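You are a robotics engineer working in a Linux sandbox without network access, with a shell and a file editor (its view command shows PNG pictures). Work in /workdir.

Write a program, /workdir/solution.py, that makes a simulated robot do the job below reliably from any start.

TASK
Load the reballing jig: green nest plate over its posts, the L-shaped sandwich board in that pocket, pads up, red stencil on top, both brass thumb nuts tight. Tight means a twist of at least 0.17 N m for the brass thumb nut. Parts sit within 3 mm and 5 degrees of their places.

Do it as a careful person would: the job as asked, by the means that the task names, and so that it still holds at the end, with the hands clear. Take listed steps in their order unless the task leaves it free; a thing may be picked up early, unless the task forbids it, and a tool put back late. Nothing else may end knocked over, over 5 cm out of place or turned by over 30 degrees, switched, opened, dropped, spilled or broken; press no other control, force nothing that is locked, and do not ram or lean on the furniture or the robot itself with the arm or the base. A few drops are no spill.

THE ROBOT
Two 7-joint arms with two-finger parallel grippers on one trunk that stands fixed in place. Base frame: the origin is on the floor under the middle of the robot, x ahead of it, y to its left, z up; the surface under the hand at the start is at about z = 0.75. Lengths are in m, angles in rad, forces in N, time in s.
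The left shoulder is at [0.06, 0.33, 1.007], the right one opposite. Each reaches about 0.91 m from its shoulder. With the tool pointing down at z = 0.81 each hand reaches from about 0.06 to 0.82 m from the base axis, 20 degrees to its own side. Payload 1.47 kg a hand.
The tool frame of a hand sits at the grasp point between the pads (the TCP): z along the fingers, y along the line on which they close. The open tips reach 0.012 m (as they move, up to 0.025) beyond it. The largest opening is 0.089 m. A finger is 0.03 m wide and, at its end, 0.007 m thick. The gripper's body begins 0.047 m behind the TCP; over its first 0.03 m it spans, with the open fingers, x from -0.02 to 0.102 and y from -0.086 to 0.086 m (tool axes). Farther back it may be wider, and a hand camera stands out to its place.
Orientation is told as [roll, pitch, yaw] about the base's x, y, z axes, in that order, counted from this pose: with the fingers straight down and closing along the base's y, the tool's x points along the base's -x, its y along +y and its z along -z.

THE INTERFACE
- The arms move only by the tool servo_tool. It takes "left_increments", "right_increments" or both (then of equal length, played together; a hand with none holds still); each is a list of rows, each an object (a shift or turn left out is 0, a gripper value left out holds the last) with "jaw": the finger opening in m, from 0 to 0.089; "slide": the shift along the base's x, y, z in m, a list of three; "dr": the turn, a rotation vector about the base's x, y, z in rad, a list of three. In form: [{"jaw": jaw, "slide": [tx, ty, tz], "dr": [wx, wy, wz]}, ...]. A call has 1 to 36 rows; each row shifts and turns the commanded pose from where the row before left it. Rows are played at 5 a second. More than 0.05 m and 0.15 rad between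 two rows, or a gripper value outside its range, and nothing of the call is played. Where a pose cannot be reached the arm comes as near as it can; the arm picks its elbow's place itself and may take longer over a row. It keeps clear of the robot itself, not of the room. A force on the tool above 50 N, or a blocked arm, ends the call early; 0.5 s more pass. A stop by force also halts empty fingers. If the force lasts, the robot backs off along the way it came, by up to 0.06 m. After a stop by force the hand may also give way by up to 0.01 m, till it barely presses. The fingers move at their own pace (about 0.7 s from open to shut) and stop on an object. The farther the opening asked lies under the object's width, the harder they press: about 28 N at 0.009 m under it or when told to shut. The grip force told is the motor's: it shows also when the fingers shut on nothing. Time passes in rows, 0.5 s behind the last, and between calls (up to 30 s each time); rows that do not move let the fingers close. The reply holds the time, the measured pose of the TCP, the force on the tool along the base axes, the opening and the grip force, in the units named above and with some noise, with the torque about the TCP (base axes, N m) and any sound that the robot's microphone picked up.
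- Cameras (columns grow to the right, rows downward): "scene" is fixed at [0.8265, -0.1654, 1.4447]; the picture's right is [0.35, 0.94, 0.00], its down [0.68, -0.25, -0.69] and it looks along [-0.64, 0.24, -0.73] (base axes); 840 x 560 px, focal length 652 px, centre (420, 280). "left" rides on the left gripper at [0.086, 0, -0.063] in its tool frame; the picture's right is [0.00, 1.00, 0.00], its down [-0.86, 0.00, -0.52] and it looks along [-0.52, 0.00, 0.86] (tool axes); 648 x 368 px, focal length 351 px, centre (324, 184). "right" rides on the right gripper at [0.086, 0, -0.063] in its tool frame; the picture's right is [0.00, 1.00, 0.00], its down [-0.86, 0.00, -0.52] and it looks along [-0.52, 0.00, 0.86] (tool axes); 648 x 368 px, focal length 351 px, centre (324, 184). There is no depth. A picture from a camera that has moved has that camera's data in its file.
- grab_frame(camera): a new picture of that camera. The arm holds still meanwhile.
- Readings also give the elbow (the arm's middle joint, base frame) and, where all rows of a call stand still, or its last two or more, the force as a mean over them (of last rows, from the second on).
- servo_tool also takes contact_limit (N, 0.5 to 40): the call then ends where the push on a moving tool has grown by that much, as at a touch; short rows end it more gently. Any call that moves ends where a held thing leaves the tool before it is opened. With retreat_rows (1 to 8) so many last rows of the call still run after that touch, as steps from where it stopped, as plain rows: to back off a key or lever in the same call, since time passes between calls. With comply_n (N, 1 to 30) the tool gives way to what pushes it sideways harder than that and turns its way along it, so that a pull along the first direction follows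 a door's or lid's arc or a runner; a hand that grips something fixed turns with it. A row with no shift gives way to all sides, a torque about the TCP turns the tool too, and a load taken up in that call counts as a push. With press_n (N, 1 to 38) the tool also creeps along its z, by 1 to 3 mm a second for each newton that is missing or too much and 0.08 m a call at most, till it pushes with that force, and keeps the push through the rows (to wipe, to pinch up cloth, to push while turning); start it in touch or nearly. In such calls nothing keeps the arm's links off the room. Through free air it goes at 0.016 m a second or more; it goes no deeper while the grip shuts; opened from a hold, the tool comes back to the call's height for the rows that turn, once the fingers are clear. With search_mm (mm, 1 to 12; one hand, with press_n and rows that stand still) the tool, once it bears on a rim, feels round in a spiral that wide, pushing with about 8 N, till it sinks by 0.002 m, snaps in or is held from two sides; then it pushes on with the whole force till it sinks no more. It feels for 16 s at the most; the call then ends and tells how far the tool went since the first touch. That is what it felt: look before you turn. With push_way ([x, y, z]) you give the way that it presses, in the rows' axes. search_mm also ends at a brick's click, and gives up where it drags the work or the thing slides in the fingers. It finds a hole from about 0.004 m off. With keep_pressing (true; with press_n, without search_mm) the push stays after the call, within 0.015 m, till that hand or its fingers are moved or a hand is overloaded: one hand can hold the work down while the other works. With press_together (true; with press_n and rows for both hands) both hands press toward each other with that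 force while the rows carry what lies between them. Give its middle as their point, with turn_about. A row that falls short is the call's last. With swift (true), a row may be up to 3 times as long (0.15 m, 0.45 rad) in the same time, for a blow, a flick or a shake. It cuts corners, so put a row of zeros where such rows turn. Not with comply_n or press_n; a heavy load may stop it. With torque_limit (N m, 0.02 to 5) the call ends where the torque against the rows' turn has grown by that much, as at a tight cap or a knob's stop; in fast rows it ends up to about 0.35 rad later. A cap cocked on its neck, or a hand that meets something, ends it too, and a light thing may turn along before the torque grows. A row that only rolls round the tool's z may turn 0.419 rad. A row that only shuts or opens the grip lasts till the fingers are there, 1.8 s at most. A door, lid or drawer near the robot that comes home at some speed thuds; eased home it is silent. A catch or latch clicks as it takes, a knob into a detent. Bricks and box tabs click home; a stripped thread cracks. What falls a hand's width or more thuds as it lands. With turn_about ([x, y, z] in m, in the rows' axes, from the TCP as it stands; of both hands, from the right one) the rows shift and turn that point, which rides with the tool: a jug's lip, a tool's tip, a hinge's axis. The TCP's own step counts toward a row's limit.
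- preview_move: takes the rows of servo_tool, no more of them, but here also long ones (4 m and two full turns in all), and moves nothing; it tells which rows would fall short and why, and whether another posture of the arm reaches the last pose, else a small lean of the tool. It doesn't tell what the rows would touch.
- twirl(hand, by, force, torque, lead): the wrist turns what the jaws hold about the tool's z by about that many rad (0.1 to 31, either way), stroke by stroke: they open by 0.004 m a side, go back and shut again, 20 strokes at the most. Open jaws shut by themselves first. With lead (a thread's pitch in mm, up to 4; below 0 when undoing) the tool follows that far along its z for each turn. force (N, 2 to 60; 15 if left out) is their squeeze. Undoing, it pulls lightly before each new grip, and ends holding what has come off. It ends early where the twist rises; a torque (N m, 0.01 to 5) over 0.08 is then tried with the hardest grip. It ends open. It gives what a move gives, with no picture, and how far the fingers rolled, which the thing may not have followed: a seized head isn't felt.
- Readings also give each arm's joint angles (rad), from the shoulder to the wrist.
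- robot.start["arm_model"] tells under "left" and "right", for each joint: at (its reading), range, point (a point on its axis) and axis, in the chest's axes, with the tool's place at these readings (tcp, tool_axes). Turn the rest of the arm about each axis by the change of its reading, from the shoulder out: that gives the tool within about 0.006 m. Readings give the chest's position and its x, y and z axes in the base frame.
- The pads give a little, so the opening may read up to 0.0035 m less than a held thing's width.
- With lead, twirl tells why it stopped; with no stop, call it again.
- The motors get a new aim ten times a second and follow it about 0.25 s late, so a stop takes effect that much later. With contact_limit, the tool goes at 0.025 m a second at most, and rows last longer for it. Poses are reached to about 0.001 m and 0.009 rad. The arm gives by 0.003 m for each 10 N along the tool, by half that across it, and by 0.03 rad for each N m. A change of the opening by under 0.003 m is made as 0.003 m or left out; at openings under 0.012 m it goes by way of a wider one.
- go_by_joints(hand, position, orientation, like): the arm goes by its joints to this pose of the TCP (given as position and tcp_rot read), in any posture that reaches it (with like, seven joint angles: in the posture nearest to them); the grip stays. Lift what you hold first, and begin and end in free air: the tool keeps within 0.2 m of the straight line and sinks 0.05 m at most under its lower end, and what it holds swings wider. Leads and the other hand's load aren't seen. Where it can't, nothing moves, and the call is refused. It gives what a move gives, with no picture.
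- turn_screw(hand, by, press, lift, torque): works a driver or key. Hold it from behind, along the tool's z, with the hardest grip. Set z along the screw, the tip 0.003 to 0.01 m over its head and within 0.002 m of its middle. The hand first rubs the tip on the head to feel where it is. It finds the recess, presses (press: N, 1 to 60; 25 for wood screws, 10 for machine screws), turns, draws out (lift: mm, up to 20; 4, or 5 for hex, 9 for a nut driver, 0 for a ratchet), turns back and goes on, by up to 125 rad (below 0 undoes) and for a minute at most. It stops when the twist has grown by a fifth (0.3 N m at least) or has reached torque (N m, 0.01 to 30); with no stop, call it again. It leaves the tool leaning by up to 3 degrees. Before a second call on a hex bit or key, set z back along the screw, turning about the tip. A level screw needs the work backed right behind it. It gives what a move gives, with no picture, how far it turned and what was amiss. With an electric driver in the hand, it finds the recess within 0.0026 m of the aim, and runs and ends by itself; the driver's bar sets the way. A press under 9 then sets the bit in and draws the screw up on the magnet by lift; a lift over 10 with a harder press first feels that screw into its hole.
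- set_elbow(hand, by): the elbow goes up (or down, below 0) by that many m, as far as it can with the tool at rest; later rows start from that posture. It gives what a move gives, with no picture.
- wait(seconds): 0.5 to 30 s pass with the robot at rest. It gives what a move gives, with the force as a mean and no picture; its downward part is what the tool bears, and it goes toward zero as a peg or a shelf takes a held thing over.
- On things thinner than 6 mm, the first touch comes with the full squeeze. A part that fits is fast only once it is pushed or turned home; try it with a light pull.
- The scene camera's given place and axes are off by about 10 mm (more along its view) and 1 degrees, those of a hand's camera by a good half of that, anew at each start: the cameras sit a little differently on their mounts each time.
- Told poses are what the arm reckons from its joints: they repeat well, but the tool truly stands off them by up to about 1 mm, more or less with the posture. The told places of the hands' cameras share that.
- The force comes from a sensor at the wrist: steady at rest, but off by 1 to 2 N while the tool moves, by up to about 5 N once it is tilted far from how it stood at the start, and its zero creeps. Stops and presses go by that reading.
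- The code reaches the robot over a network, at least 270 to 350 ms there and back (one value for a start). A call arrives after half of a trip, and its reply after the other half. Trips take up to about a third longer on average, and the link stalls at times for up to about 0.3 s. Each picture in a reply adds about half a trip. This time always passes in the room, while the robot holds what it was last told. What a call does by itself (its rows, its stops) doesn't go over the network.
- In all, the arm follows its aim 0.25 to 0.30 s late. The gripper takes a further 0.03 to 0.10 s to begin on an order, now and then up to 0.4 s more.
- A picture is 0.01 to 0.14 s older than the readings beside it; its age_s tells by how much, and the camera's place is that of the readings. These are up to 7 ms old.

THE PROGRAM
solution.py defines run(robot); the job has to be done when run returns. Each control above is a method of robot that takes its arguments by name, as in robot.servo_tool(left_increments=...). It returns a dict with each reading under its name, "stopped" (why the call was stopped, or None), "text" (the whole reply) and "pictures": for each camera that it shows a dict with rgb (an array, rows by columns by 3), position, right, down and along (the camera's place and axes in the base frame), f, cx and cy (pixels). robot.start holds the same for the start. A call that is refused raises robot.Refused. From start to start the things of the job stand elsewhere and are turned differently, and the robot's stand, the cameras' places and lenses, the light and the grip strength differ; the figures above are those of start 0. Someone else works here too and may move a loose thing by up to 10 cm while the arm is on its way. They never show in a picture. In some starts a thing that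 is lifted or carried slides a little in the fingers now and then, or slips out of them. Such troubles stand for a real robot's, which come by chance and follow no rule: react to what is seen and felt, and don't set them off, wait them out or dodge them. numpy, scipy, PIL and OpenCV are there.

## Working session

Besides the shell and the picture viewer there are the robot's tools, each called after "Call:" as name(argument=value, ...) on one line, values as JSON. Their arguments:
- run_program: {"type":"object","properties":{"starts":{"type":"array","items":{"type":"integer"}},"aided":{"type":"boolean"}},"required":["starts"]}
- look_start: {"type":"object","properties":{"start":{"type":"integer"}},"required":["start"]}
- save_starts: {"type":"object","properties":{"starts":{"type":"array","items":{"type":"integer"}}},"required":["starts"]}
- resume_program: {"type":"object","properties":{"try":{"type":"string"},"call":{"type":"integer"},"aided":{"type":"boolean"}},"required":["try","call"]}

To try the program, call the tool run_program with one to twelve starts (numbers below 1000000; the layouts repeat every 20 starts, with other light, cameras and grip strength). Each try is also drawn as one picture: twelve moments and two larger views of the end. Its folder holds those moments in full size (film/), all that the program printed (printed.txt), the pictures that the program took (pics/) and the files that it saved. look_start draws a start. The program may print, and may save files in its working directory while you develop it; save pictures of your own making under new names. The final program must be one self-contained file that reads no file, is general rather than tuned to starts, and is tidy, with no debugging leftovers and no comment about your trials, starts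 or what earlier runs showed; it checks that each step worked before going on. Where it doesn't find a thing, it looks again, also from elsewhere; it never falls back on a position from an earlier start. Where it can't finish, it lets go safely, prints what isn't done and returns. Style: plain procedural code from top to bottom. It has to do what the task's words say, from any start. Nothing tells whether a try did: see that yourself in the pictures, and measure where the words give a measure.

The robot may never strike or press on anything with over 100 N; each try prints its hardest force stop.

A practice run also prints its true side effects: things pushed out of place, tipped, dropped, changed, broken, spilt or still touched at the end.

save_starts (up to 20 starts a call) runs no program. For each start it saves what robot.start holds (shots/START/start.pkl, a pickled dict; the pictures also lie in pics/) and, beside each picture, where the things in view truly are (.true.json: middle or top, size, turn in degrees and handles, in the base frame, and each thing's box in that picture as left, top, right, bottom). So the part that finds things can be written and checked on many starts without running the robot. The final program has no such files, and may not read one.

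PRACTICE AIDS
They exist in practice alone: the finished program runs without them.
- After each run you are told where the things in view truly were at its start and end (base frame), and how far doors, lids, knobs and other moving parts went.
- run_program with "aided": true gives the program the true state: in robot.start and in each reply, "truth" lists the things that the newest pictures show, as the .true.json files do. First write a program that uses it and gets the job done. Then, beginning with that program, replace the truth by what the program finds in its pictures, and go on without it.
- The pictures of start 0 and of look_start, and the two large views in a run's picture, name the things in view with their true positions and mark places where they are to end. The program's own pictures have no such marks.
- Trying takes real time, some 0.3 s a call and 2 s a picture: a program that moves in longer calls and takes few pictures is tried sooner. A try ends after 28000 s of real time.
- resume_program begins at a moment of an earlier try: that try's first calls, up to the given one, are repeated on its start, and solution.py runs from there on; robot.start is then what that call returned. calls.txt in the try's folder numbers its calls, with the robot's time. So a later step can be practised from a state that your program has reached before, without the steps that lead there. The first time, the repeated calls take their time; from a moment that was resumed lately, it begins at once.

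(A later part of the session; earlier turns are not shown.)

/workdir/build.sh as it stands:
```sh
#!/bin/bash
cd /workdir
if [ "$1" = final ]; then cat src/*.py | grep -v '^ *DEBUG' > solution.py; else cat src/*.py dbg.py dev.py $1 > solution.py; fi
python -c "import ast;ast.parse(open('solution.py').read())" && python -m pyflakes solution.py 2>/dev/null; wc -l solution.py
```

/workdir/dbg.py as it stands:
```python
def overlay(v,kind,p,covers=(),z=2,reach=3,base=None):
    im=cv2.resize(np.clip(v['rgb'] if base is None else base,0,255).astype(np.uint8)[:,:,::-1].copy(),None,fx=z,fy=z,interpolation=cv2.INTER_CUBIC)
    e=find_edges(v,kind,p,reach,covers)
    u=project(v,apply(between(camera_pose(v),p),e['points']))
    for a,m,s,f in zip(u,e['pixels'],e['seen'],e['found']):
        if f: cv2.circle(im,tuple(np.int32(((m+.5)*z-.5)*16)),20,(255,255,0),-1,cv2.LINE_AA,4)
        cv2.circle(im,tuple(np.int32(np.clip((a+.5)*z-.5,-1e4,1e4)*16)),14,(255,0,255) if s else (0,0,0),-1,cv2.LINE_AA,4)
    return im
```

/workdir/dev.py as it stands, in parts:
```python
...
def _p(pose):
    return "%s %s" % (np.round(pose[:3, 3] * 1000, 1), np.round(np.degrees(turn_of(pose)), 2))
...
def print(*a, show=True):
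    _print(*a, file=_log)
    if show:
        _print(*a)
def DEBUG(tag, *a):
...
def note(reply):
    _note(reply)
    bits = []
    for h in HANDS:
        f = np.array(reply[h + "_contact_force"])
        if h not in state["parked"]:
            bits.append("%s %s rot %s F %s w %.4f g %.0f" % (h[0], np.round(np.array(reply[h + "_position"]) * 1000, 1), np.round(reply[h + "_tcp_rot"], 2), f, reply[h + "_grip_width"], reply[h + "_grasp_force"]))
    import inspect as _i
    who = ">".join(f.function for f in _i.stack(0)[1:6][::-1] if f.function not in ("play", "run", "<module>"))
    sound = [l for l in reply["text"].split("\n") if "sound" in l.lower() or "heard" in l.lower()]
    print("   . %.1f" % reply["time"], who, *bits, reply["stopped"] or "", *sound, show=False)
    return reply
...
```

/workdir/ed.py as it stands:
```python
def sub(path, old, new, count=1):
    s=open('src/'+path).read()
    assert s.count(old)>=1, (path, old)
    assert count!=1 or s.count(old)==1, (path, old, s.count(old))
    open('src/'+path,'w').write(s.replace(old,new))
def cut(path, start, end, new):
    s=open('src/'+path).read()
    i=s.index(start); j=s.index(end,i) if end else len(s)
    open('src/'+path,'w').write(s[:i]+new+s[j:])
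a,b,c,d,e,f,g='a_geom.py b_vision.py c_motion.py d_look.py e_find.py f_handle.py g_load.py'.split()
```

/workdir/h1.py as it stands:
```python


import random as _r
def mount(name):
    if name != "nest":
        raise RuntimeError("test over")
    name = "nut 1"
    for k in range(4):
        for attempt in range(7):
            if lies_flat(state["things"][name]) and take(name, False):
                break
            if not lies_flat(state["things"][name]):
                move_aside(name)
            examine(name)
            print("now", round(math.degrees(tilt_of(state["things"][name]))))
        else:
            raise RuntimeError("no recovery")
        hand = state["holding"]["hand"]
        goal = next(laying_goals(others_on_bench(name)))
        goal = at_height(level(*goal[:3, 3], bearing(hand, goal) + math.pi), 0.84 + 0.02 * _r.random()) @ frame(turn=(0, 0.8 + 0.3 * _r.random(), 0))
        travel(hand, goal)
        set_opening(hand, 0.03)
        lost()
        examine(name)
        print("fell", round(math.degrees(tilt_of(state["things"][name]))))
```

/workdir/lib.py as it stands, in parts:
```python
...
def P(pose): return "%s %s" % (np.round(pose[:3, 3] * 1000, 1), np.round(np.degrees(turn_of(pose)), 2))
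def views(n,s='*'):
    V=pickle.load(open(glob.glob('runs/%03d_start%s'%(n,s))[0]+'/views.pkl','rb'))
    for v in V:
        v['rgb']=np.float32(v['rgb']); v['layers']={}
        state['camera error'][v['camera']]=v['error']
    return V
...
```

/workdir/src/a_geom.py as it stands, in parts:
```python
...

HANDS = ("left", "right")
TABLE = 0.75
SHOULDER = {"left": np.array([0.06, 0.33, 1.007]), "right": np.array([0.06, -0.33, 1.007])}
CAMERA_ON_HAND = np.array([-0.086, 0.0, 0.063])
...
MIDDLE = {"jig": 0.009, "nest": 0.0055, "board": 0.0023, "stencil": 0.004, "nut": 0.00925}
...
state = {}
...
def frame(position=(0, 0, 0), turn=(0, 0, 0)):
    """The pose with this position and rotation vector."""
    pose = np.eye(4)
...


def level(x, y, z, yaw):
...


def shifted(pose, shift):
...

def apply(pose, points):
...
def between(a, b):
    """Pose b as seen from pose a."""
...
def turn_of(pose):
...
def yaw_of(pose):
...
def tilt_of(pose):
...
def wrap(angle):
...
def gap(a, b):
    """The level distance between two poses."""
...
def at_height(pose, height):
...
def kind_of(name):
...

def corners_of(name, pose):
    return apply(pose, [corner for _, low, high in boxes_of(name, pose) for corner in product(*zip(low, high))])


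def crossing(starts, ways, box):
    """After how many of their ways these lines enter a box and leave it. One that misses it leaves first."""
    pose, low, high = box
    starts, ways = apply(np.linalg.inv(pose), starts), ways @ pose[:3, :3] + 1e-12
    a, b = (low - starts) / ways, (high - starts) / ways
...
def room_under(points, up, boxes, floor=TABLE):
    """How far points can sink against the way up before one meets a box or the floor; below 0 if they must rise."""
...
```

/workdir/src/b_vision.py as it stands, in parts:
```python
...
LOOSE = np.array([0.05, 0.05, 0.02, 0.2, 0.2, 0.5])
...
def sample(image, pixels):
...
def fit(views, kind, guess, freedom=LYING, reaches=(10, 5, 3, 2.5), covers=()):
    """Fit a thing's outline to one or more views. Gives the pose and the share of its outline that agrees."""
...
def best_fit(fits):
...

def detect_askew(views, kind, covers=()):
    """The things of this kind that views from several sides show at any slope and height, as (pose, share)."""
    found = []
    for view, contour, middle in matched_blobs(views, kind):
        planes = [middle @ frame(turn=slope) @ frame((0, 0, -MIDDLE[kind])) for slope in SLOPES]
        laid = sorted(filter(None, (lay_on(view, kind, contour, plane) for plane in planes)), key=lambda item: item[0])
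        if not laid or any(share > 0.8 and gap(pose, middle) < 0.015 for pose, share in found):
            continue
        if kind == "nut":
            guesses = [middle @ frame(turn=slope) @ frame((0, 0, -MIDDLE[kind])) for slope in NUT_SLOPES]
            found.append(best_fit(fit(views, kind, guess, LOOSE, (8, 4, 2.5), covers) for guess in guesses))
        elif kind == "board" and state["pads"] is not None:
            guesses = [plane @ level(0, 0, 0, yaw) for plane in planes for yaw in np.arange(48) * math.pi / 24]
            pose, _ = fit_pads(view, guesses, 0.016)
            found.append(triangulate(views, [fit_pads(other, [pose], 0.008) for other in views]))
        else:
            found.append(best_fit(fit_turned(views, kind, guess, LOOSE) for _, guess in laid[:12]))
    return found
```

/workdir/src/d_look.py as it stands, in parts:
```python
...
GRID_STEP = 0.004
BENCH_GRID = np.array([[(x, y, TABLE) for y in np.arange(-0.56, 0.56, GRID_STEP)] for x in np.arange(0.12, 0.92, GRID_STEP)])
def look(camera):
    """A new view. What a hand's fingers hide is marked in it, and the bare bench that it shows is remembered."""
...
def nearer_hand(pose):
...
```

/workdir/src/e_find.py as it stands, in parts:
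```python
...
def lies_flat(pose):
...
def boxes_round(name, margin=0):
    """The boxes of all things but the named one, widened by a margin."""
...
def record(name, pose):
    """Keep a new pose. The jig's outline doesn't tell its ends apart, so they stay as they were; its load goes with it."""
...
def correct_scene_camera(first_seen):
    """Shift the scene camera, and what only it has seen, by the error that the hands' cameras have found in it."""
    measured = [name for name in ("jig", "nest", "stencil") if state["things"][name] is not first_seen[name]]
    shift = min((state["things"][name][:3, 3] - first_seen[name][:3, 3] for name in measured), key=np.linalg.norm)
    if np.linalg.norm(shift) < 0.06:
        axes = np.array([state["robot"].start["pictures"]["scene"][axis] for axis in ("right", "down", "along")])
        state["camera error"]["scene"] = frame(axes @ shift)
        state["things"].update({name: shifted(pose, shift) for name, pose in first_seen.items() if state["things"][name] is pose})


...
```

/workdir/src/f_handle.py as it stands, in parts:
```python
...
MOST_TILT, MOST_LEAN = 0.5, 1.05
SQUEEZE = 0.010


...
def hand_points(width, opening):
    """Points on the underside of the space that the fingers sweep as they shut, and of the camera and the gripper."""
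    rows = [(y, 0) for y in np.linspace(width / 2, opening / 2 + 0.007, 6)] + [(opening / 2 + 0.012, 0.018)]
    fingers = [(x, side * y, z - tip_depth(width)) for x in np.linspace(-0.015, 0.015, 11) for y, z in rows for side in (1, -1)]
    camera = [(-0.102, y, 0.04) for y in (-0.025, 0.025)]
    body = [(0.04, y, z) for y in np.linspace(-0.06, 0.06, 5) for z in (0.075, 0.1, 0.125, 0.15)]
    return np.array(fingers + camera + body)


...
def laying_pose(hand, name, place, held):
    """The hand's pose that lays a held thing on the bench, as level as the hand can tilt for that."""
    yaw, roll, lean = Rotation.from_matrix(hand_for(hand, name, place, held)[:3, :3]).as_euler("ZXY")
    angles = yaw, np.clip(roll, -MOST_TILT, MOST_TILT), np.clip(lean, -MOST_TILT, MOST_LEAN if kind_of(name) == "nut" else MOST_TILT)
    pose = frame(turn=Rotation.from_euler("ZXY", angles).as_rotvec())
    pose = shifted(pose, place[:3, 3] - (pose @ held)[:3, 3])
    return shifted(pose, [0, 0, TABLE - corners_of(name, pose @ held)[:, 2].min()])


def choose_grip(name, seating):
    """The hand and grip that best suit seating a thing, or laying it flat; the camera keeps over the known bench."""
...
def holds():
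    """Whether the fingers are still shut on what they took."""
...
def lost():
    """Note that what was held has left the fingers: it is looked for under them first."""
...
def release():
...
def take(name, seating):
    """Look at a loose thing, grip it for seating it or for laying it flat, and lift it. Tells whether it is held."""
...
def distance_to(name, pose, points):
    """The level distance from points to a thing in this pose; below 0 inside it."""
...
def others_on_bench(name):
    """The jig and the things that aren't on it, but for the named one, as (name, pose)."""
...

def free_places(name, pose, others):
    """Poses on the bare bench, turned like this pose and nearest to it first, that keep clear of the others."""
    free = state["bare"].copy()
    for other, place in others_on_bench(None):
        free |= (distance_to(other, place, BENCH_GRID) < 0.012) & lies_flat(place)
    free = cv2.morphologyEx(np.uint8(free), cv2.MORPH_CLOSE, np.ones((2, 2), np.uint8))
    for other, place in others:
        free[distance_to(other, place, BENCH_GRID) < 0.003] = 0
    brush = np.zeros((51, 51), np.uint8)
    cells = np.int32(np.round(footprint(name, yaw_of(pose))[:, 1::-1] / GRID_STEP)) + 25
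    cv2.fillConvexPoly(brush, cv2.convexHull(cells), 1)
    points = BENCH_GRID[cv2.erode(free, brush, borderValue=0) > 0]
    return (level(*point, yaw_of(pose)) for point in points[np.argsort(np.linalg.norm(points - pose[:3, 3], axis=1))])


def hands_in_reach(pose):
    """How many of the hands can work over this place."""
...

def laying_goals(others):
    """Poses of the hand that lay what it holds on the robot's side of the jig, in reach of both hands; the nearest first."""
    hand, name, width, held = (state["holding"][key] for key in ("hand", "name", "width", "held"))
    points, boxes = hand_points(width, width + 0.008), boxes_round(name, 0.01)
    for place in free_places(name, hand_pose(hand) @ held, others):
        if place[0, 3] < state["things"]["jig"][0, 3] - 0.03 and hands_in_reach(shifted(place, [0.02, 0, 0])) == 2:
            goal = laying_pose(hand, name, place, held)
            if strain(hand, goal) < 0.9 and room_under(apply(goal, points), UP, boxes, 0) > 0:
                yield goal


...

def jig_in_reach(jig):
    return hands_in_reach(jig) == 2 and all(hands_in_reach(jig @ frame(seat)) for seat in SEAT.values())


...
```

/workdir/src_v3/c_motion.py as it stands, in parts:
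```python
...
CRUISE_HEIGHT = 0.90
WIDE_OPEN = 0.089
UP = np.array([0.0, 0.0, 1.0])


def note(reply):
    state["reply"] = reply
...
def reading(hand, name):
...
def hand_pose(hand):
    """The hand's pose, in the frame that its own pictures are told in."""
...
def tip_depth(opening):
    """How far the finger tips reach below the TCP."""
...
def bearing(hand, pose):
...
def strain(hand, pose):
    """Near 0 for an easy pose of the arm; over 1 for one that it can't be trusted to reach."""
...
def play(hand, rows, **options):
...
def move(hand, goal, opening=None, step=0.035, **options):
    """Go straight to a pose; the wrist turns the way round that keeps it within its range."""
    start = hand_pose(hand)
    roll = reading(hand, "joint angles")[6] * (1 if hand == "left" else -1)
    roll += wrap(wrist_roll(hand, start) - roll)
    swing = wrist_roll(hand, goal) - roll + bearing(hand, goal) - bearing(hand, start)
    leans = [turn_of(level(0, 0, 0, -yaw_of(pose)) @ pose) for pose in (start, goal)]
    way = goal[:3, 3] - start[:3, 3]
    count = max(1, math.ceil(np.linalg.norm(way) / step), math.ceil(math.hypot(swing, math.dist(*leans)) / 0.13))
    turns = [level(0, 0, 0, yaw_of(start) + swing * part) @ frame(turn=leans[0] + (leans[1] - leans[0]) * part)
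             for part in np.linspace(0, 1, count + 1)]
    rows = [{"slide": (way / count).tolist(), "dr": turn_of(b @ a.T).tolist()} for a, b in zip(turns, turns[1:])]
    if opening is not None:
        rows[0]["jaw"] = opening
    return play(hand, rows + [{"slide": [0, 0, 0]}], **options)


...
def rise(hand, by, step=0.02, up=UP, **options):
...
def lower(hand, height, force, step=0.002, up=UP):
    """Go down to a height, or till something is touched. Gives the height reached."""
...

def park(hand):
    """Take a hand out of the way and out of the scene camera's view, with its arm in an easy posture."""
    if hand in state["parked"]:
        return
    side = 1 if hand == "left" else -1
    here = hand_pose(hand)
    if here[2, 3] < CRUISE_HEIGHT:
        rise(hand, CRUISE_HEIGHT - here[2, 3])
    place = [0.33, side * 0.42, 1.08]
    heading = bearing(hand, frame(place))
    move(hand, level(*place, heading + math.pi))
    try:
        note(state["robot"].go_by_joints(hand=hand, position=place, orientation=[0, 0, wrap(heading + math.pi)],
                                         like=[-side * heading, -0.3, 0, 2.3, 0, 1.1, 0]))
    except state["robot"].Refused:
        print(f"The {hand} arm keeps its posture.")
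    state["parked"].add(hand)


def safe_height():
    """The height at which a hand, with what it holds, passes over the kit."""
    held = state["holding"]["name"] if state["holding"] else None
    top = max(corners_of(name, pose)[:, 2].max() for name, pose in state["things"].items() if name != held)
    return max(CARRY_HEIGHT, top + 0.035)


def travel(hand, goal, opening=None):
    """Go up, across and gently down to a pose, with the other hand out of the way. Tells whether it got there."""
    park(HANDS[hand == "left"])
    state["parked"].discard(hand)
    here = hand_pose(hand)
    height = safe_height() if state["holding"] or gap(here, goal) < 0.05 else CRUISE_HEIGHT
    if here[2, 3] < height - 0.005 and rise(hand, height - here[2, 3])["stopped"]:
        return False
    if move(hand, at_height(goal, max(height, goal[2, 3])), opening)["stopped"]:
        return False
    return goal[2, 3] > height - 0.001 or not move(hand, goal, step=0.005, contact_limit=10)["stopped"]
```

```bash
cd /workdir; cat > /tmp/e.py <<'EOF'
exec(open('ed.py').read())
sub(a, '''def corners_of(name, pose):
    return apply(pose, [corner for _, low, high in boxes_of(name, pose) for corner in product(*zip(low, high))])
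''', '''def corners_of(name, pose):
    """A thing's outermost points: the corners of its boxes, or points round a nut's rims."""
    if kind_of(name) == "nut":
        return apply(pose, [(high[0] * math.cos(turn), high[0] * math.sin(turn), z)
                            for _, low, high in boxes_of(name, pose) for z in (low[2], high[2])
                            for turn in np.arange(16) * math.pi / 8])
    return apply(pose, [corner for _, low, high in boxes_of(name, pose) for corner in product(*zip(low, high))])
''')
sub(b, '''def detect_askew(views, kind, covers=()):''', '''def above_bench(kind, pose, share):
    """A fit, with its share lessened where it has the thing reach into the bench."""
    return pose, share - 100 * max(0, TABLE - 0.0015 - corners_of(kind, pose)[:, 2].min())


def detect_askew(views, kind, covers=()):''')
sub(b, '''            found.append(best_fit(fit(views, kind, guess, LOOSE, (8, 4, 2.5), covers) for guess in guesses))
''', '''            fits = [fit(views, kind, guess, LOOSE, (8, 4, 2.5), covers) for guess in guesses]
            found.append(best_fit(above_bench(kind, pose, share) for pose, share in fits))
''')
cut(c, 'def park(hand):', 'def safe_height', '''def park(hand):
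    """Take a hand out of the way and out of the scene camera's view, with its arm in an easy posture."""
    if hand in state["parked"]:
        return
    here = hand_pose(hand)
    if here[2, 3] < CRUISE_HEIGHT:
        rise(hand, CRUISE_HEIGHT - here[2, 3])
    places = np.array(PARKING) * [1, SIDE[hand], 1]
    heading = bearing(hand, frame(places[0]))
    for place in places:
        move(hand, level(*place, bearing(hand, frame(place)) + math.pi))
        try:
            note(state["robot"].go_by_joints(hand=hand, position=places[0].tolist(),
                                             orientation=[0, 0, wrap(heading + math.pi)],
                                             like=[-SIDE[hand] * heading, -0.6, 0, 2.3, 0, 1.5, 0]))
            break
        except state["robot"].Refused:
            print(f"The {hand} arm can't unwind from here.")
    else:
        move(hand, level(*places[0], heading + math.pi))
    state["parked"].add(hand)


''')
sub(c, '''UP = np.array([0.0, 0.0, 1.0])
''', '''UP = np.array([0.0, 0.0, 1.0])
# Where the left hand waits, and other places from which it may get there by its joints.
PARKING = ((0.33, 0.42, 1.08), (0.38, 0.16, 0.97), (0.55, 0.33, 1.15))
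''')
sub(a, '''HANDS = ("left", "right")
''', '''HANDS = ("left", "right")
SIDE = {"left": 1, "right": -1}
''')
sub(c, '''reading(hand, "joint angles")[6] * (1 if hand == "left" else -1)''', '''reading(hand, "joint angles")[6] * SIDE[hand]''')
cut(c, 'def travel(', None, '''def pass_over(hand, goal, opening):
    """Go up, across and gently down to a pose. Tells whether nothing stopped the hand."""
    state["parked"].discard(hand)
    here = hand_pose(hand)
    height = safe_height() if state["holding"] or gap(here, goal) < 0.05 else CRUISE_HEIGHT
    if here[2, 3] < height - 0.005 and rise(hand, height - here[2, 3])["stopped"]:
        return False
    if move(hand, at_height(goal, max(height, goal[2, 3])), opening)["stopped"]:
        return False
    return goal[2, 3] > height - 0.001 or not move(hand, goal, step=0.005, contact_limit=10)["stopped"]


def is_at(hand, goal):
    left_over = between(goal, hand_pose(hand))
    return np.linalg.norm(left_over[:3, 3]) < 0.006 and np.linalg.norm(turn_of(left_over)) < 0.05


def travel(hand, goal, opening=None):
    """Take a hand to a pose, with the other one out of the way. Tells whether it got there."""
    park(HANDS[hand == "left"])
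    if not pass_over(hand, goal, opening):
        return False
    if is_at(hand, goal):
        return True
    print(f"The {hand} arm falls short; it starts anew from an easy posture.")
    park(hand)
    return pass_over(hand, goal, opening) and is_at(hand, goal)
''')
sub(f, '''    body = [(0.04, y, z) for y in np.linspace(-0.06, 0.06, 5) for z in (0.075, 0.1, 0.125, 0.15)]
    return np.array(fingers + camera + body)''', '''    return np.array(fingers + camera + GRIPPER_BACK)''')
sub(f, '''SQUEEZE = 0.010
''', '''# Points on the side of the gripper that comes down as the camera goes up.
GRIPPER_BACK = [(0.04, y, z) for y in np.linspace(-0.06, 0.06, 5) for z in np.arange(0.075, 0.23, 0.025)]
SQUEEZE = 0.010
''')
cut(f, '''    angles = yaw, np.clip(roll''', '''    pose = shifted(pose, place[:3, 3]''', '''    lean = np.clip(lean, -MOST_TILT, MOST_LEAN if kind_of(name) == "nut" else MOST_TILT)
    if kind_of(name) == "nut" and lean > 0.2:
        # A hand that leans in line with its forearm makes the wrist flip over.
        yaw -= 1.3 * SIDE[hand]
    pose = frame(turn=Rotation.from_euler("ZXY", (yaw, np.clip(roll, -MOST_TILT, MOST_TILT), lean)).as_rotvec())
''')
cut(f, 'def free_places(', '    for other, place in others:\n', '''def known_bench():
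    """The cells of the bench's grid that are known to bear nothing but the kit."""
    known = state["bare"].copy()
    for other, place in others_on_bench(None):
        known |= (distance_to(other, place, BENCH_GRID) < 0.012) & lies_flat(place)
    return cv2.morphologyEx(np.uint8(known), cv2.MORPH_CLOSE, np.ones((2, 2), np.uint8))


def free_places(name, pose, others):
    """Poses on the bare bench, turned like this pose and nearest to it first, that keep clear of the others."""
    free = known_bench()
''')
cut(f, 'def laying_goals(', 'def jig_in_reach', '''def laying_goal(others):
    """The hand's pose that lays what it holds on the robot's side of the jig, in reach of both hands; or None.

    It is the nearest one in which a leaning gripper comes down over the known bench alone, or least beyond it.
    """
    hand, name, width, held = (state["holding"][key] for key in ("hand", "name", "width", "held"))
    points, boxes, known = hand_points(width, width + 0.008), boxes_round(name, 0.01), known_bench()
    options = []
    for place in free_places(name, hand_pose(hand) @ held, others):
        if place[0, 3] > state["things"]["jig"][0, 3] - 0.03 or hands_in_reach(shifted(place, [0.02, 0, 0])) < 2:
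            continue
        goal = laying_pose(hand, name, place, held)
        if strain(hand, goal) < 0.9 and room_under(apply(goal, points), UP, boxes, 0) > 0:
            back = apply(goal, GRIPPER_BACK)
            cells = (back[back[:, 2] < TABLE + 0.09] - BENCH_GRID[0, 0])[:, 1::-1] / GRID_STEP
            options.append((np.sum(sample(known, cells) == 0), goal))
            if options[-1][0] == 0:
                break
    return min(options, key=lambda option: option[0], default=(0, None))[1]


def set_down(keep_clear=()):
    """Lay what is held on the bench at a free place, or failing that back where it came from."""
    hand, name, held = (state["holding"][key] for key in ("hand", "name", "held"))
    taken = others_on_bench(name) + list(keep_clear)
    for _ in range(5):
        goal = laying_goal(taken)
        if goal is None:
            goal = state["things"][name] @ np.linalg.inv(held)
        DEBUG("lay", _p(goal), _p(goal @ held))
        if travel(hand, shifted(goal, [0, 0, 0.02])):
            lower(hand, goal[2, 3] - 0.012, 4.0)
        if not holds():
            lost()
            return
        if hand_pose(hand)[2, 3] < goal[2, 3] + 0.003 + 0.015 * tilt_of(goal):
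            break
        taken.append((name, goal @ held))
    record(name, level(*(hand_pose(hand) @ held)[:2, 3], TABLE, yaw_of(hand_pose(hand) @ held)))
    release()


def drag_clear(name):
    """Press the shut fingers lightly on a thing that can't be gripped where it lies, and draw it toward free bench."""
    thing = state["things"][name]
    middle = frame(apply(thing, [0, 0, MIDDLE[kind_of(name)]]))
    place = next(free_places(name, level(*middle[:3, 3], yaw_of(thing)), others_on_bench(name)), None)
    hand = nearer_hand(thing)
    way = (frame(SHOULDER[hand]) if place is None or gap(place, middle) < 0.005 else place)[:2, 3] - middle[:2, 3]
    height = corners_of(name, thing)[:, 2].max() + tip_depth(0) + 0.008
    poses = [level(*middle[:2, 3], height, math.atan2(way[1], way[0]) + turn) for turn in (-math.pi / 2, math.pi / 2)]
    if travel(hand, min(poses, key=lambda pose: strain(hand, pose)), 0):
        lower(hand, middle[2, 3] + tip_depth(0) - 0.004, 2.0)
        play(hand, [{"slide": [*(0.002 * way / np.linalg.norm(way)), 0]}] * 10, press_n=3)
    rise(hand, 0.03)


def move_aside(name, keep_clear=()):
    """Lay a loose thing at a free place, as flat as it can be turned in one go; or drag it where grips fail."""
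    near = [pose for pose in state["failed grips"] if gap(pose, state["things"][name]) < 0.04]
    if len(near) > 3 or choose_grip(name, False)[0] is None:
        state["failed grips"] = []
        drag_clear(name)
    elif take(name, False):
        set_down(keep_clear)


''')
EOF
python /tmp/e.py
sed -i 's/goal = next(laying_goals(others_on_bench(name)))/goal = laying_goal(others_on_bench(name))/' h1.py
python - <<'EOF'
s=open('/workdir/dev.py').read()
s=s.replace('''w %.4f g %.0f" % (h[0],''','''w %.4f g %.0f q %s" % (h[0],''').replace('''reply[h + "_grasp_force"]))''','''reply[h + "_grasp_force"], np.round(reply[h + "_joint angles"], 1).tolist()))''')
open('/workdir/dev.py','w').write(s)
EOF
cat > t21.py <<'EOF'
import sys,time
exec(open('lib.py').read())
state['pads']=None
def test(run,start,times,kind):
    V=views(run,start)
    vs=[v for v in V if times-12<v['time']<times+1 and v['camera']!='scene'][-3:]
    t=time.time()
    for p,s in detect_askew(vs,kind): print(start,[round(v['time']) for v in vs],P(p),'tilt %.0f'%np.degrees(tilt_of(p)),np.round(apply(p,[0,0,.007])*1e3,1),round(s,2),'%.1fs'%(time.time()-t))
test(21,1008,315,'nut')
test(21,1008,300,'nut')
test(21,1000,500,'nut')
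test(21,1011,521,'nut')
EOF
python t21.py
```

```text
1008 [308, 312, 315] [ 326.9 -154.6  768.1] [-176.97    0.     -1.45] tilt 177 [ 327.  -154.2  761.1] 0.45 5.8s
1008 [308, 312, 315] [454.1  36.  764.9] [-178.99    0.     -0.32] tilt 179 [454.1  36.2 757.9] 0.78 5.8s
1008 [308, 312, 315] [ 326.9 -154.6  768.1] [-176.92    0.     -1.47] tilt 177 [ 327.  -154.2  761.1] 0.45 5.8s
1008 [308, 312, 315] [454.5  36.4 764.7] [  87.84 -152.59   -0.79] tilt 176 [454.1  36.2 757.8] 0.78 5.8s
1008 [308, 312, 315] [446.2  33.1 759.6] [ 52.01  80.5  -17.23] tilt 95 [451.2  28.3 758.9] 0.01 5.8s
1008 [293, 296, 300] [454.1  35.8 764.6] [-178.59    0.      1.02] tilt 178 [454.   36.  757.6] 0.85 1.2s
1000 [493, 497, 500] [253.2  35.2 755.1] [-40.5   30.48  -0.36] tilt 51 [256.5  39.5 759.5] 0.61 3.5s
1000 [493, 497, 500] [395.6 190.6 762.2] [ 69.05 -59.07   7.05] tilt 91 [391.5 185.  762.1] 0.92 3.5s
1000 [493, 497, 500] [250.3  40.4 755.1] [-0.39 50.9   6.81] tilt 51 [255.7  40.8 759.5] 0.58 3.5s
1011 [515, 519, 521] [434.1 106.  750. ] [-1.5  -0.42  0.31] tilt 2 [434.1 106.2 757. ] 0.89 4.4s
1011 [515, 519, 521] [509.8  45.9 761.9] [-46.41  78.87  12.69] tilt 91 [515.3  50.2 761.7] 0.71 4.4s
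1011 [515, 519, 521] [509.8  45.7 761.5] [-46.75  77.91  13.36] tilt 91 [515.2  50.1 761.4] 0.71 4.4s
1011 [515, 519, 521] [510.   46.  761.8] [-51.07  72.75   5.37] tilt 89 [515.5  50.3 762. ] 0.71 4.4s
```

```bash
cd /workdir; cat > /tmp/e.py <<'EOF'
exec(open('ed.py').read())
sub(e, '''        axes = np.array([state["robot"].start["pictures"]["scene"][axis] for axis in ("right", "down", "along")])
        state["camera error"]["scene"] = frame(axes @ shift)
''', '''        state["camera error"]["scene"] = frame(shift @ look("scene")["told"][:3, :3])
''')
EOF
python /tmp/e.py; ./build.sh h1.py; grep -n " 50[0-9]\.[0-9] s" runs/021_start1011/calls.txt
```

```text
1664 solution.py
213:213 501.4 s servo_tool
214:214 501.8 s grab_frame
215:215 505.3 s servo_tool
216:216 505.6 s grab_frame
217:217 507.7 s servo_tool
218:218 508.0 s grab_frame
```

Call:
run_program(starts=[1000,1007,1008,1011,1006,1010], aided=true)

```text
start 1000: the program ran to its end; ended at 508 s after 217 calls; force stops 0; side effects: none; picture: runs/025_start1000/film.png
truly, at the start (base frame, m): green nest plate middle [0.326, 0.09, 0.755], turned -95.0 degrees; sandwich board middle [0.456, -0.174, 0.752], turned -45.0 degrees; red stencil middle [0.296, -0.083, 0.754], turned -177.0 degrees; brass thumb nut middle [0.257, 0.042, 0.757], turned -71.0 degrees; brass thumb nut middle [0.425, 0.125, 0.757], turned 32.0 degrees; drinking glass middle [0.512, 0.305, 0.793], turned 90.0 degrees; battery charger plug middle [0.58, 0.39, 0.806], turned 0.0 degrees; battery charger cord middle [0.655, 0.293, 0.759]; board brush middle [0.54, -0.178, 0.753], turned 121.0 degrees; polishing cloth middle [0.564, 0.056, 0.75], its own corners [[0.649, 0.016, 0.751], [0.603, 0.136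, 0.75], [0.482, 0.096, 0.751], [0.528, -0.024, 0.75]], 100% lying open; spare battery middle [0.695, 0.225, 0.752], turned 86.0 degrees; reballing jig middle [0.415, 0.02, 0.774], turned -90.0 degrees; press weight middle [0.615, -0.24, 0.776], turned 66.0 degrees; spare battery middle [0.7, 0.145, 0.752], turned 93.0 degrees; steel parts dish middle [0.615, -0.065, 0.758], turned 90.0 degrees; old phone screen middle [0.56, -0.385, 0.751], turned 90.0 degrees
truly, at the end (base frame, m): 
truly, parts that move: third right small parts cabinet drawer slides from 0 (shut) to 125 (open) mm: 0 at the start, 0 to 0 on the way, 0 at the end; bottom right small parts cabinet drawer slides from 0 (shut) to 125 (open) mm: 0 at the start, 0 to 0 on the way, 0 at the end
The left camera fits its views to 0.35 px.
The right camera fits its views to 0.31 px.
The nut 1 has slipped out of the fingers.
The left arm falls short; it starts anew from an easy posture.
fell 90
now 0
The nut 1 has slipped out of the fingers.
fell 179
now 0
The nut 1 has slipped out of the fingers.
The left arm falls short; it starts anew from an easy posture.
The left arm can't unwind from here.
fell 0
The nut 1 has slipped out of the fingers.
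The left arm falls short; it starts anew from an easy posture.
fell 179
Stopped: test over
Not done: nest, board, stencil, nut 1, nut 2

start 1007: the program ran to its end; ended at 559 s after 226 calls; force stops 0; side effects: none; picture: runs/025_start1007/film.png
truly, at the start (base frame, m): green nest plate middle [0.408, 0.198, 0.755], turned -148.0 degrees; sandwich board middle [0.355, 0.042, 0.752], turned 143.0 degrees; red stencil middle [0.449, -0.235, 0.754], turned 92.0 degrees; brass thumb nut middle [0.514, -0.194, 0.757], turned -122.0 degrees; brass thumb nut middle [0.401, -0.098, 0.757], turned -64.0 degrees; reballing jig middle [0.515, 0.02, 0.774], turned -90.0 degrees; drinking glass middle [0.612, 0.305, 0.793], turned 90.0 degrees; polishing cloth middle [0.664, 0.056, 0.75], its own corners [[0.749, 0.016, 0.751], [0.703, 0.136, 0.75], [0.582, 0.096, 0.751], [0.628, -0.024, 0.75]], 100% lying open; battery charger plug middle [0.68, 0.39, 0.806], turned 0.0 degrees; steel parts dish middle [0.715, -0.065, 0.758], turned 90.0 degrees; battery charger cord middle [0.755, 0.293, 0.759]; spare battery middle [0.8, 0.145, 0.752], turned 93.0 degrees; board brush middle [0.64, -0.178, 0.753], turned 121.0 degrees; spare battery middle [0.795, 0.225, 0.752], turned 86.0 degrees
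truly, at the end (base frame, m): green nest plate middle [0.408, 0.198, 0.755], turned -148.0 degrees; sandwich board middle [0.353, 0.044, 0.752], turned 142.0 degrees; red stencil middle [0.449, -0.235, 0.754], turned 92.0 degrees; brass thumb nut middle [0.444, -0.015, 0.757], turned -95.0 degrees; brass thumb nut middle [0.401, -0.098, 0.757], turned -64.0 degrees; drinking glass middle [0.612, 0.305, 0.793], turned 90.0 degrees
truly, parts that move: right mat lid turns from 0 (shut) to 150 (open) degrees: -0 at the start, -0 to -0 on the way, -0 at the end; middle mat lid turns from 0 (shut) to 150 (open) degrees: -0 at the start, -0 to -0 on the way, -0 at the end; left mat lid turns from 0 (shut) to 150 (open) degrees: -0 at the start, -0 to -0 on the way, -0 at the end
The left camera fits its views to 0.52 px.
The right camera fits its views to 0.27 px.
now 0
The nut 1 has slipped out of the fingers.
fell 178
now 0
The nut 1 has slipped out of the fingers.
fell 0
The nut 1 has slipped out of the fingers.
fell 89
The nut 1 has slipped out of the fingers.
now 179
The nut 1 has slipped out of the fingers.
now 0
The nut 1 has slipped out of the fingers.
The left arm falls short; it starts anew from an easy posture.
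The left arm can't unwind from here.
fell 0
Stopped: test over
Not done: nest, board, stencil, nut 1, nut 2

start 1008: the program ran to its end; ended at 522 s after 223 calls; force stops 0; side effects: none; picture: runs/025_start1008/film.png
truly, at the start (base frame, m): green nest plate middle [0.503, 0.067, 0.755], turned -102.0 degrees; sandwich board middle [0.363, -0.042, 0.752], turned 28.0 degrees; red stencil middle [0.411, -0.281, 0.754], turned 62.0 degrees; brass thumb nut middle [0.329, -0.154, 0.757], turned 112.0 degrees; brass thumb nut middle [0.429, 0.099, 0.757], turned -158.0 degrees; drinking glass middle [0.562, 0.205, 0.793], turned 90.0 degrees; reballing jig middle [0.465, -0.08, 0.774], turned -90.0 degrees; board brush middle [0.59, -0.278, 0.753], turned 121.0 degrees; battery charger plug middle [0.63, 0.29, 0.806], turned 0.0 degrees; press weight middle [0.665, -0.34, 0.776], turned 66.0 degrees; polishing cloth middle [0.614, -0.044, 0.75], its own corners [[0.699, -0.084, 0.751], [0.653, 0.036, 0.75], [0.532, -0.004, 0.751], [0.578, -0.124, 0.75]], 100% lying open; steel parts dish middle [0.665, -0.165, 0.758], turned 90.0 degrees
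truly, at the end (base frame, m): green nest plate middle [0.504, 0.066, 0.755], turned -102.0 degrees; sandwich board middle [0.363, -0.042, 0.752], turned 28.0 degrees; red stencil middle [0.411, -0.281, 0.754], turned 62.0 degrees; brass thumb nut middle [0.329, -0.154, 0.757], turned 112.0 degrees; brass thumb nut middle [0.47, 0.081, 0.761], turned 75.0 degrees; battery charger plug middle [0.63, 0.29, 0.806], turned 0.0 degrees; drinking glass middle [0.562, 0.205, 0.793], turned 90.0 degrees; old phone screen middle [0.61, -0.485, 0.751], turned 90.0 degrees; board brush middle [0.59, -0.278, 0.753], turned 121.0 degrees
truly, parts that move: second right small parts cabinet drawer slides from 0 (shut) to 125 (open) mm: 0 at the start, 0 to 0 on the way, 0 at the end; third right small parts cabinet drawer slides from 0 (shut) to 125 (open) mm: 0 at the start, 0 to 0 on the way, 0 at the end; charger switch slides from 0 (shut) to 10 (open) mm: 0 at the start, 0 to 0 on the way, 0 at the end; bottom right small parts cabinet drawer slides from 0 (shut) to 125 (open) mm: 0 at the start, 0 to 0 on the way, 0 at the end
The left camera fits its views to 0.30 px.
The right camera fits its views to 0.33 px.
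now 0
The nut 1 has slipped out of the fingers.
The left arm falls short; it starts anew from an easy posture.
The left arm can't unwind from here.
fell 0
The nut 1 has slipped out of the fingers.
fell 0
The nut 1 has slipped out of the fingers.
The left arm falls short; it starts anew from an easy posture.
fell 91
now 86
now 87
now 86
now 93
now 0
The nut 1 has slipped out of the fingers.
fell 159
Stopped: test over
Not done: nest, board, stencil, nut 1, nut 2

start 1011: the program ran to its end; ended at 716 s after 286 calls; force stops 0; side effects: none; picture: runs/025_start1011/film.png
truly, at the start (base frame, m): green nest plate middle [0.462, 0.298, 0.755], turned 86.0 degrees; sandwich board middle [0.364, 0.102, 0.752], turned -41.0 degrees; red stencil middle [0.402, -0.121, 0.754], turned -120.0 degrees; brass thumb nut middle [0.433, 0.105, 0.757], turned -131.0 degrees; brass thumb nut middle [0.472, 0.0, 0.757], turned -43.0 degrees; drinking glass middle [0.612, 0.405, 0.793], turned 90.0 degrees; reballing jig middle [0.515, 0.12, 0.774], turned -90.0 degrees; board brush middle [0.64, -0.078, 0.753], turned 121.0 degrees; battery charger plug middle [0.68, 0.49, 0.806], turned 0.0 degrees; polishing cloth middle [0.664, 0.156, 0.75], its own corners [[0.749, 0.116, 0.751], [0.703, 0.236, 0.75], [0.582, 0.196, 0.751], [0.628, 0.076, 0.75]], 100% lying open; press weight middle [0.715, -0.14, 0.776], turned 66.0 degrees; old phone screen middle [0.66, -0.285, 0.751], turned 90.0 degrees; battery charger cord middle [0.755, 0.393, 0.759]; steel parts dish middle [0.715, 0.035, 0.758], turned 90.0 degrees; spare battery middle [0.795, 0.325, 0.752], turned 86.0 degrees; spare battery middle [0.8, 0.245, 0.752], turned 93.0 degrees
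truly, at the end (base frame, m): 
The left camera fits its views to 0.26 px.
The right camera fits its views to 0.35 px.
now 0
The nut 1 has slipped out of the fingers.
fell 90
now 0
The nut 1 has slipped out of the fingers.
fell 92
now 0
The nut 1 has slipped out of the fingers.
fell 179
now 179
now 179
now 179
now 179
now 179
now 179
now 178
Stopped: no recovery
Not done: nest, board, stencil, nut 1, nut 2

start 1006: the program ran to its end; ended at 534 s after 215 calls; force stops 0; side effects: none; picture: runs/025_start1006/film.png
truly, at the start (base frame, m): green nest plate middle [0.443, 0.245, 0.755], turned 89.0 degrees; sandwich board middle [0.286, 0.195, 0.752], turned 62.0 degrees; red stencil middle [0.334, -0.064, 0.754], turned 137.0 degrees; brass thumb nut middle [0.366, 0.217, 0.757], turned -18.0 degrees; brass thumb nut middle [0.326, 0.086, 0.757], turned -120.0 degrees; drinking glass middle [0.512, 0.355, 0.793], turned 90.0 degrees; battery charger plug middle [0.58, 0.44, 0.806], turned 0.0 degrees; reballing jig middle [0.415, 0.07, 0.774], turned -90.0 degrees; battery charger cord middle [0.655, 0.343, 0.759]; board brush middle [0.54, -0.128, 0.753], turned 121.0 degrees; spare battery middle [0.695, 0.275, 0.752], turned 86.0 degrees; steel parts dish middle [0.615, -0.015, 0.758], turned 90.0 degrees; polishing cloth middle [0.564, 0.106, 0.75], its own corners [[0.649, 0.066, 0.751], [0.603, 0.186, 0.75], [0.482, 0.146, 0.751], [0.528, 0.026, 0.75]], 100% lying open; press weight middle [0.615, -0.19, 0.776], turned 66.0 degrees; spare battery middle [0.7, 0.195, 0.752], turned 93.0 degrees
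truly, at the end (base frame, m): green nest plate middle [0.443, 0.245, 0.755], turned 89.0 degrees; sandwich board middle [0.286, 0.195, 0.752], turned 62.0 degrees; red stencil middle [0.334, -0.064, 0.754], turned 137.0 degrees; brass thumb nut middle [0.395, 0.24, 0.757], turned 80.0 degrees; brass thumb nut middle [0.326, 0.086, 0.757], turned -120.0 degrees; drinking glass middle [0.512, 0.355, 0.793], turned 90.0 degrees; battery charger plug middle [0.58, 0.44, 0.806], turned 0.0 degrees
truly, parts that move: second right small parts cabinet drawer slides from 0 (shut) to 125 (open) mm: 0 at the start, 0 to 0 on the way, 0 at the end; third right small parts cabinet drawer slides from 0 (shut) to 125 (open) mm: 0 at the start, 0 to 0 on the way, 0 at the end
The left camera fits its views to 0.43 px.
The right camera fits its views to 0.29 px.
now 0
The nut 1 has slipped out of the fingers.
fell 0
The nut 1 has slipped out of the fingers.
fell 0
The nut 1 has slipped out of the fingers.
fell 179
now 0
The left arm falls short; it starts anew from an easy posture.
The left arm can't unwind from here.
The left arm can't unwind from here.
The left arm can't unwind from here.
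The nut 1 has slipped out of the fingers.
fell 0
Stopped: test over
Not done: nest, board, stencil, nut 1, nut 2

start 1010: the program ran to its end; ended at 568 s after 246 calls; force stops 0; side effects: none; picture: runs/025_start1010/film.png
truly, at the start (base frame, m): green nest plate middle [0.436, 0.23, 0.755], turned 107.0 degrees; sandwich board middle [0.321, -0.143, 0.752], turned 32.0 degrees; red stencil middle [0.365, 0.026, 0.754], turned -91.0 degrees; brass thumb nut middle [0.294, 0.225, 0.757], turned -35.0 degrees; brass thumb nut middle [0.512, 0.243, 0.757], turned 151.0 degrees; top right small parts cabinet drawer middle [0.465, 0.645, 0.848], slid to 0.0 (shut 0.0, open 0.125); board brush middle [0.59, -0.128, 0.753], turned 121.0 degrees; second right small parts cabinet drawer middle [0.465, 0.645, 0.775], slid to 0.0 (shut 0.0, open 0.125); reballing jig middle [0.465, 0.07, 0.774], turned -90.0 degrees; press weight middle [0.665, -0.19, 0.776], turned 66.0 degrees; steel parts dish middle [0.665, -0.015, 0.758], turned 90.0 degrees; third right small parts cabinet drawer middle [0.465, 0.645, 0.702], slid to 0.0 (shut 0.0, open 0.125); polishing cloth middle [0.614, 0.106, 0.75], its own corners [[0.699, 0.066, 0.751], [0.653, 0.186, 0.75], [0.532, 0.146, 0.751], [0.578, 0.026, 0.75]], 100% lying open; third third small parts cabinet drawer middle [0.465, 0.741, 0.702], slid to 0.0 (shut 0.0, open 0.125); old phone screen middle [0.61, -0.335, 0.751], turned 90.0 degrees; third second small parts cabinet drawer middle [0.465, 0.838, 0.702], slid to 0.0 (shut 0.0, open 0.125)
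truly, at the end (base frame, m): green nest plate middle [0.437, 0.23, 0.755], turned 108.0 degrees; sandwich board middle [0.321, -0.143, 0.752], turned 32.0 degrees; red stencil middle [0.365, 0.026, 0.754], turned -91.0 degrees; brass thumb nut middle [0.294, 0.225, 0.757], turned -35.0 degrees; brass thumb nut middle [0.409, 0.175, 0.762], turned 68.0 degrees; drinking glass middle [0.562, 0.355, 0.793], turned 90.0 degrees; battery charger plug middle [0.63, 0.44, 0.806], turned 0.0 degrees
truly, parts that move: top right small parts cabinet drawer slides from 0 (shut) to 125 (open) mm: 0 at the start, 0 to 0 on the way, 0 at the end; second right small parts cabinet drawer slides from 0 (shut) to 125 (open) mm: 0 at the start, 0 to 0 on the way, 0 at the end; third right small parts cabinet drawer slides from 0 (shut) to 125 (open) mm: 0 at the start, 0 to 0 on the way, 0 at the end; third third small parts cabinet drawer slides from 0 (shut) to 125 (open) mm: 0 at the start, 0 to 0 on the way, 0 at the end; third second small parts cabinet drawer slides from 0 (shut) to 125 (open) mm: 0 at the start, 0 to 0 on the way, 0 at the end
The left camera fits its views to 0.27 px.
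The right camera fits its views to 0.27 px.
The nut 1 has slipped out of the fingers.
The left arm falls short; it starts anew from an easy posture.
The left arm can't unwind from here.
fell 180
now 0
The nut 1 has slipped out of the fingers.
The left arm falls short; it starts anew from an easy posture.
fell 89
The nut 1 has slipped out of the fingers.
now 179
now 0
The nut 1 has slipped out of the fingers.
The left arm falls short; it starts anew from an easy posture.
The left arm can't unwind from here.
fell 0
The nut 1 has slipped out of the fingers.
The left arm falls short; it starts anew from an easy posture.
fell 89
Stopped: test over
Not done: nest, board, stencil, nut 1, nut 2
```

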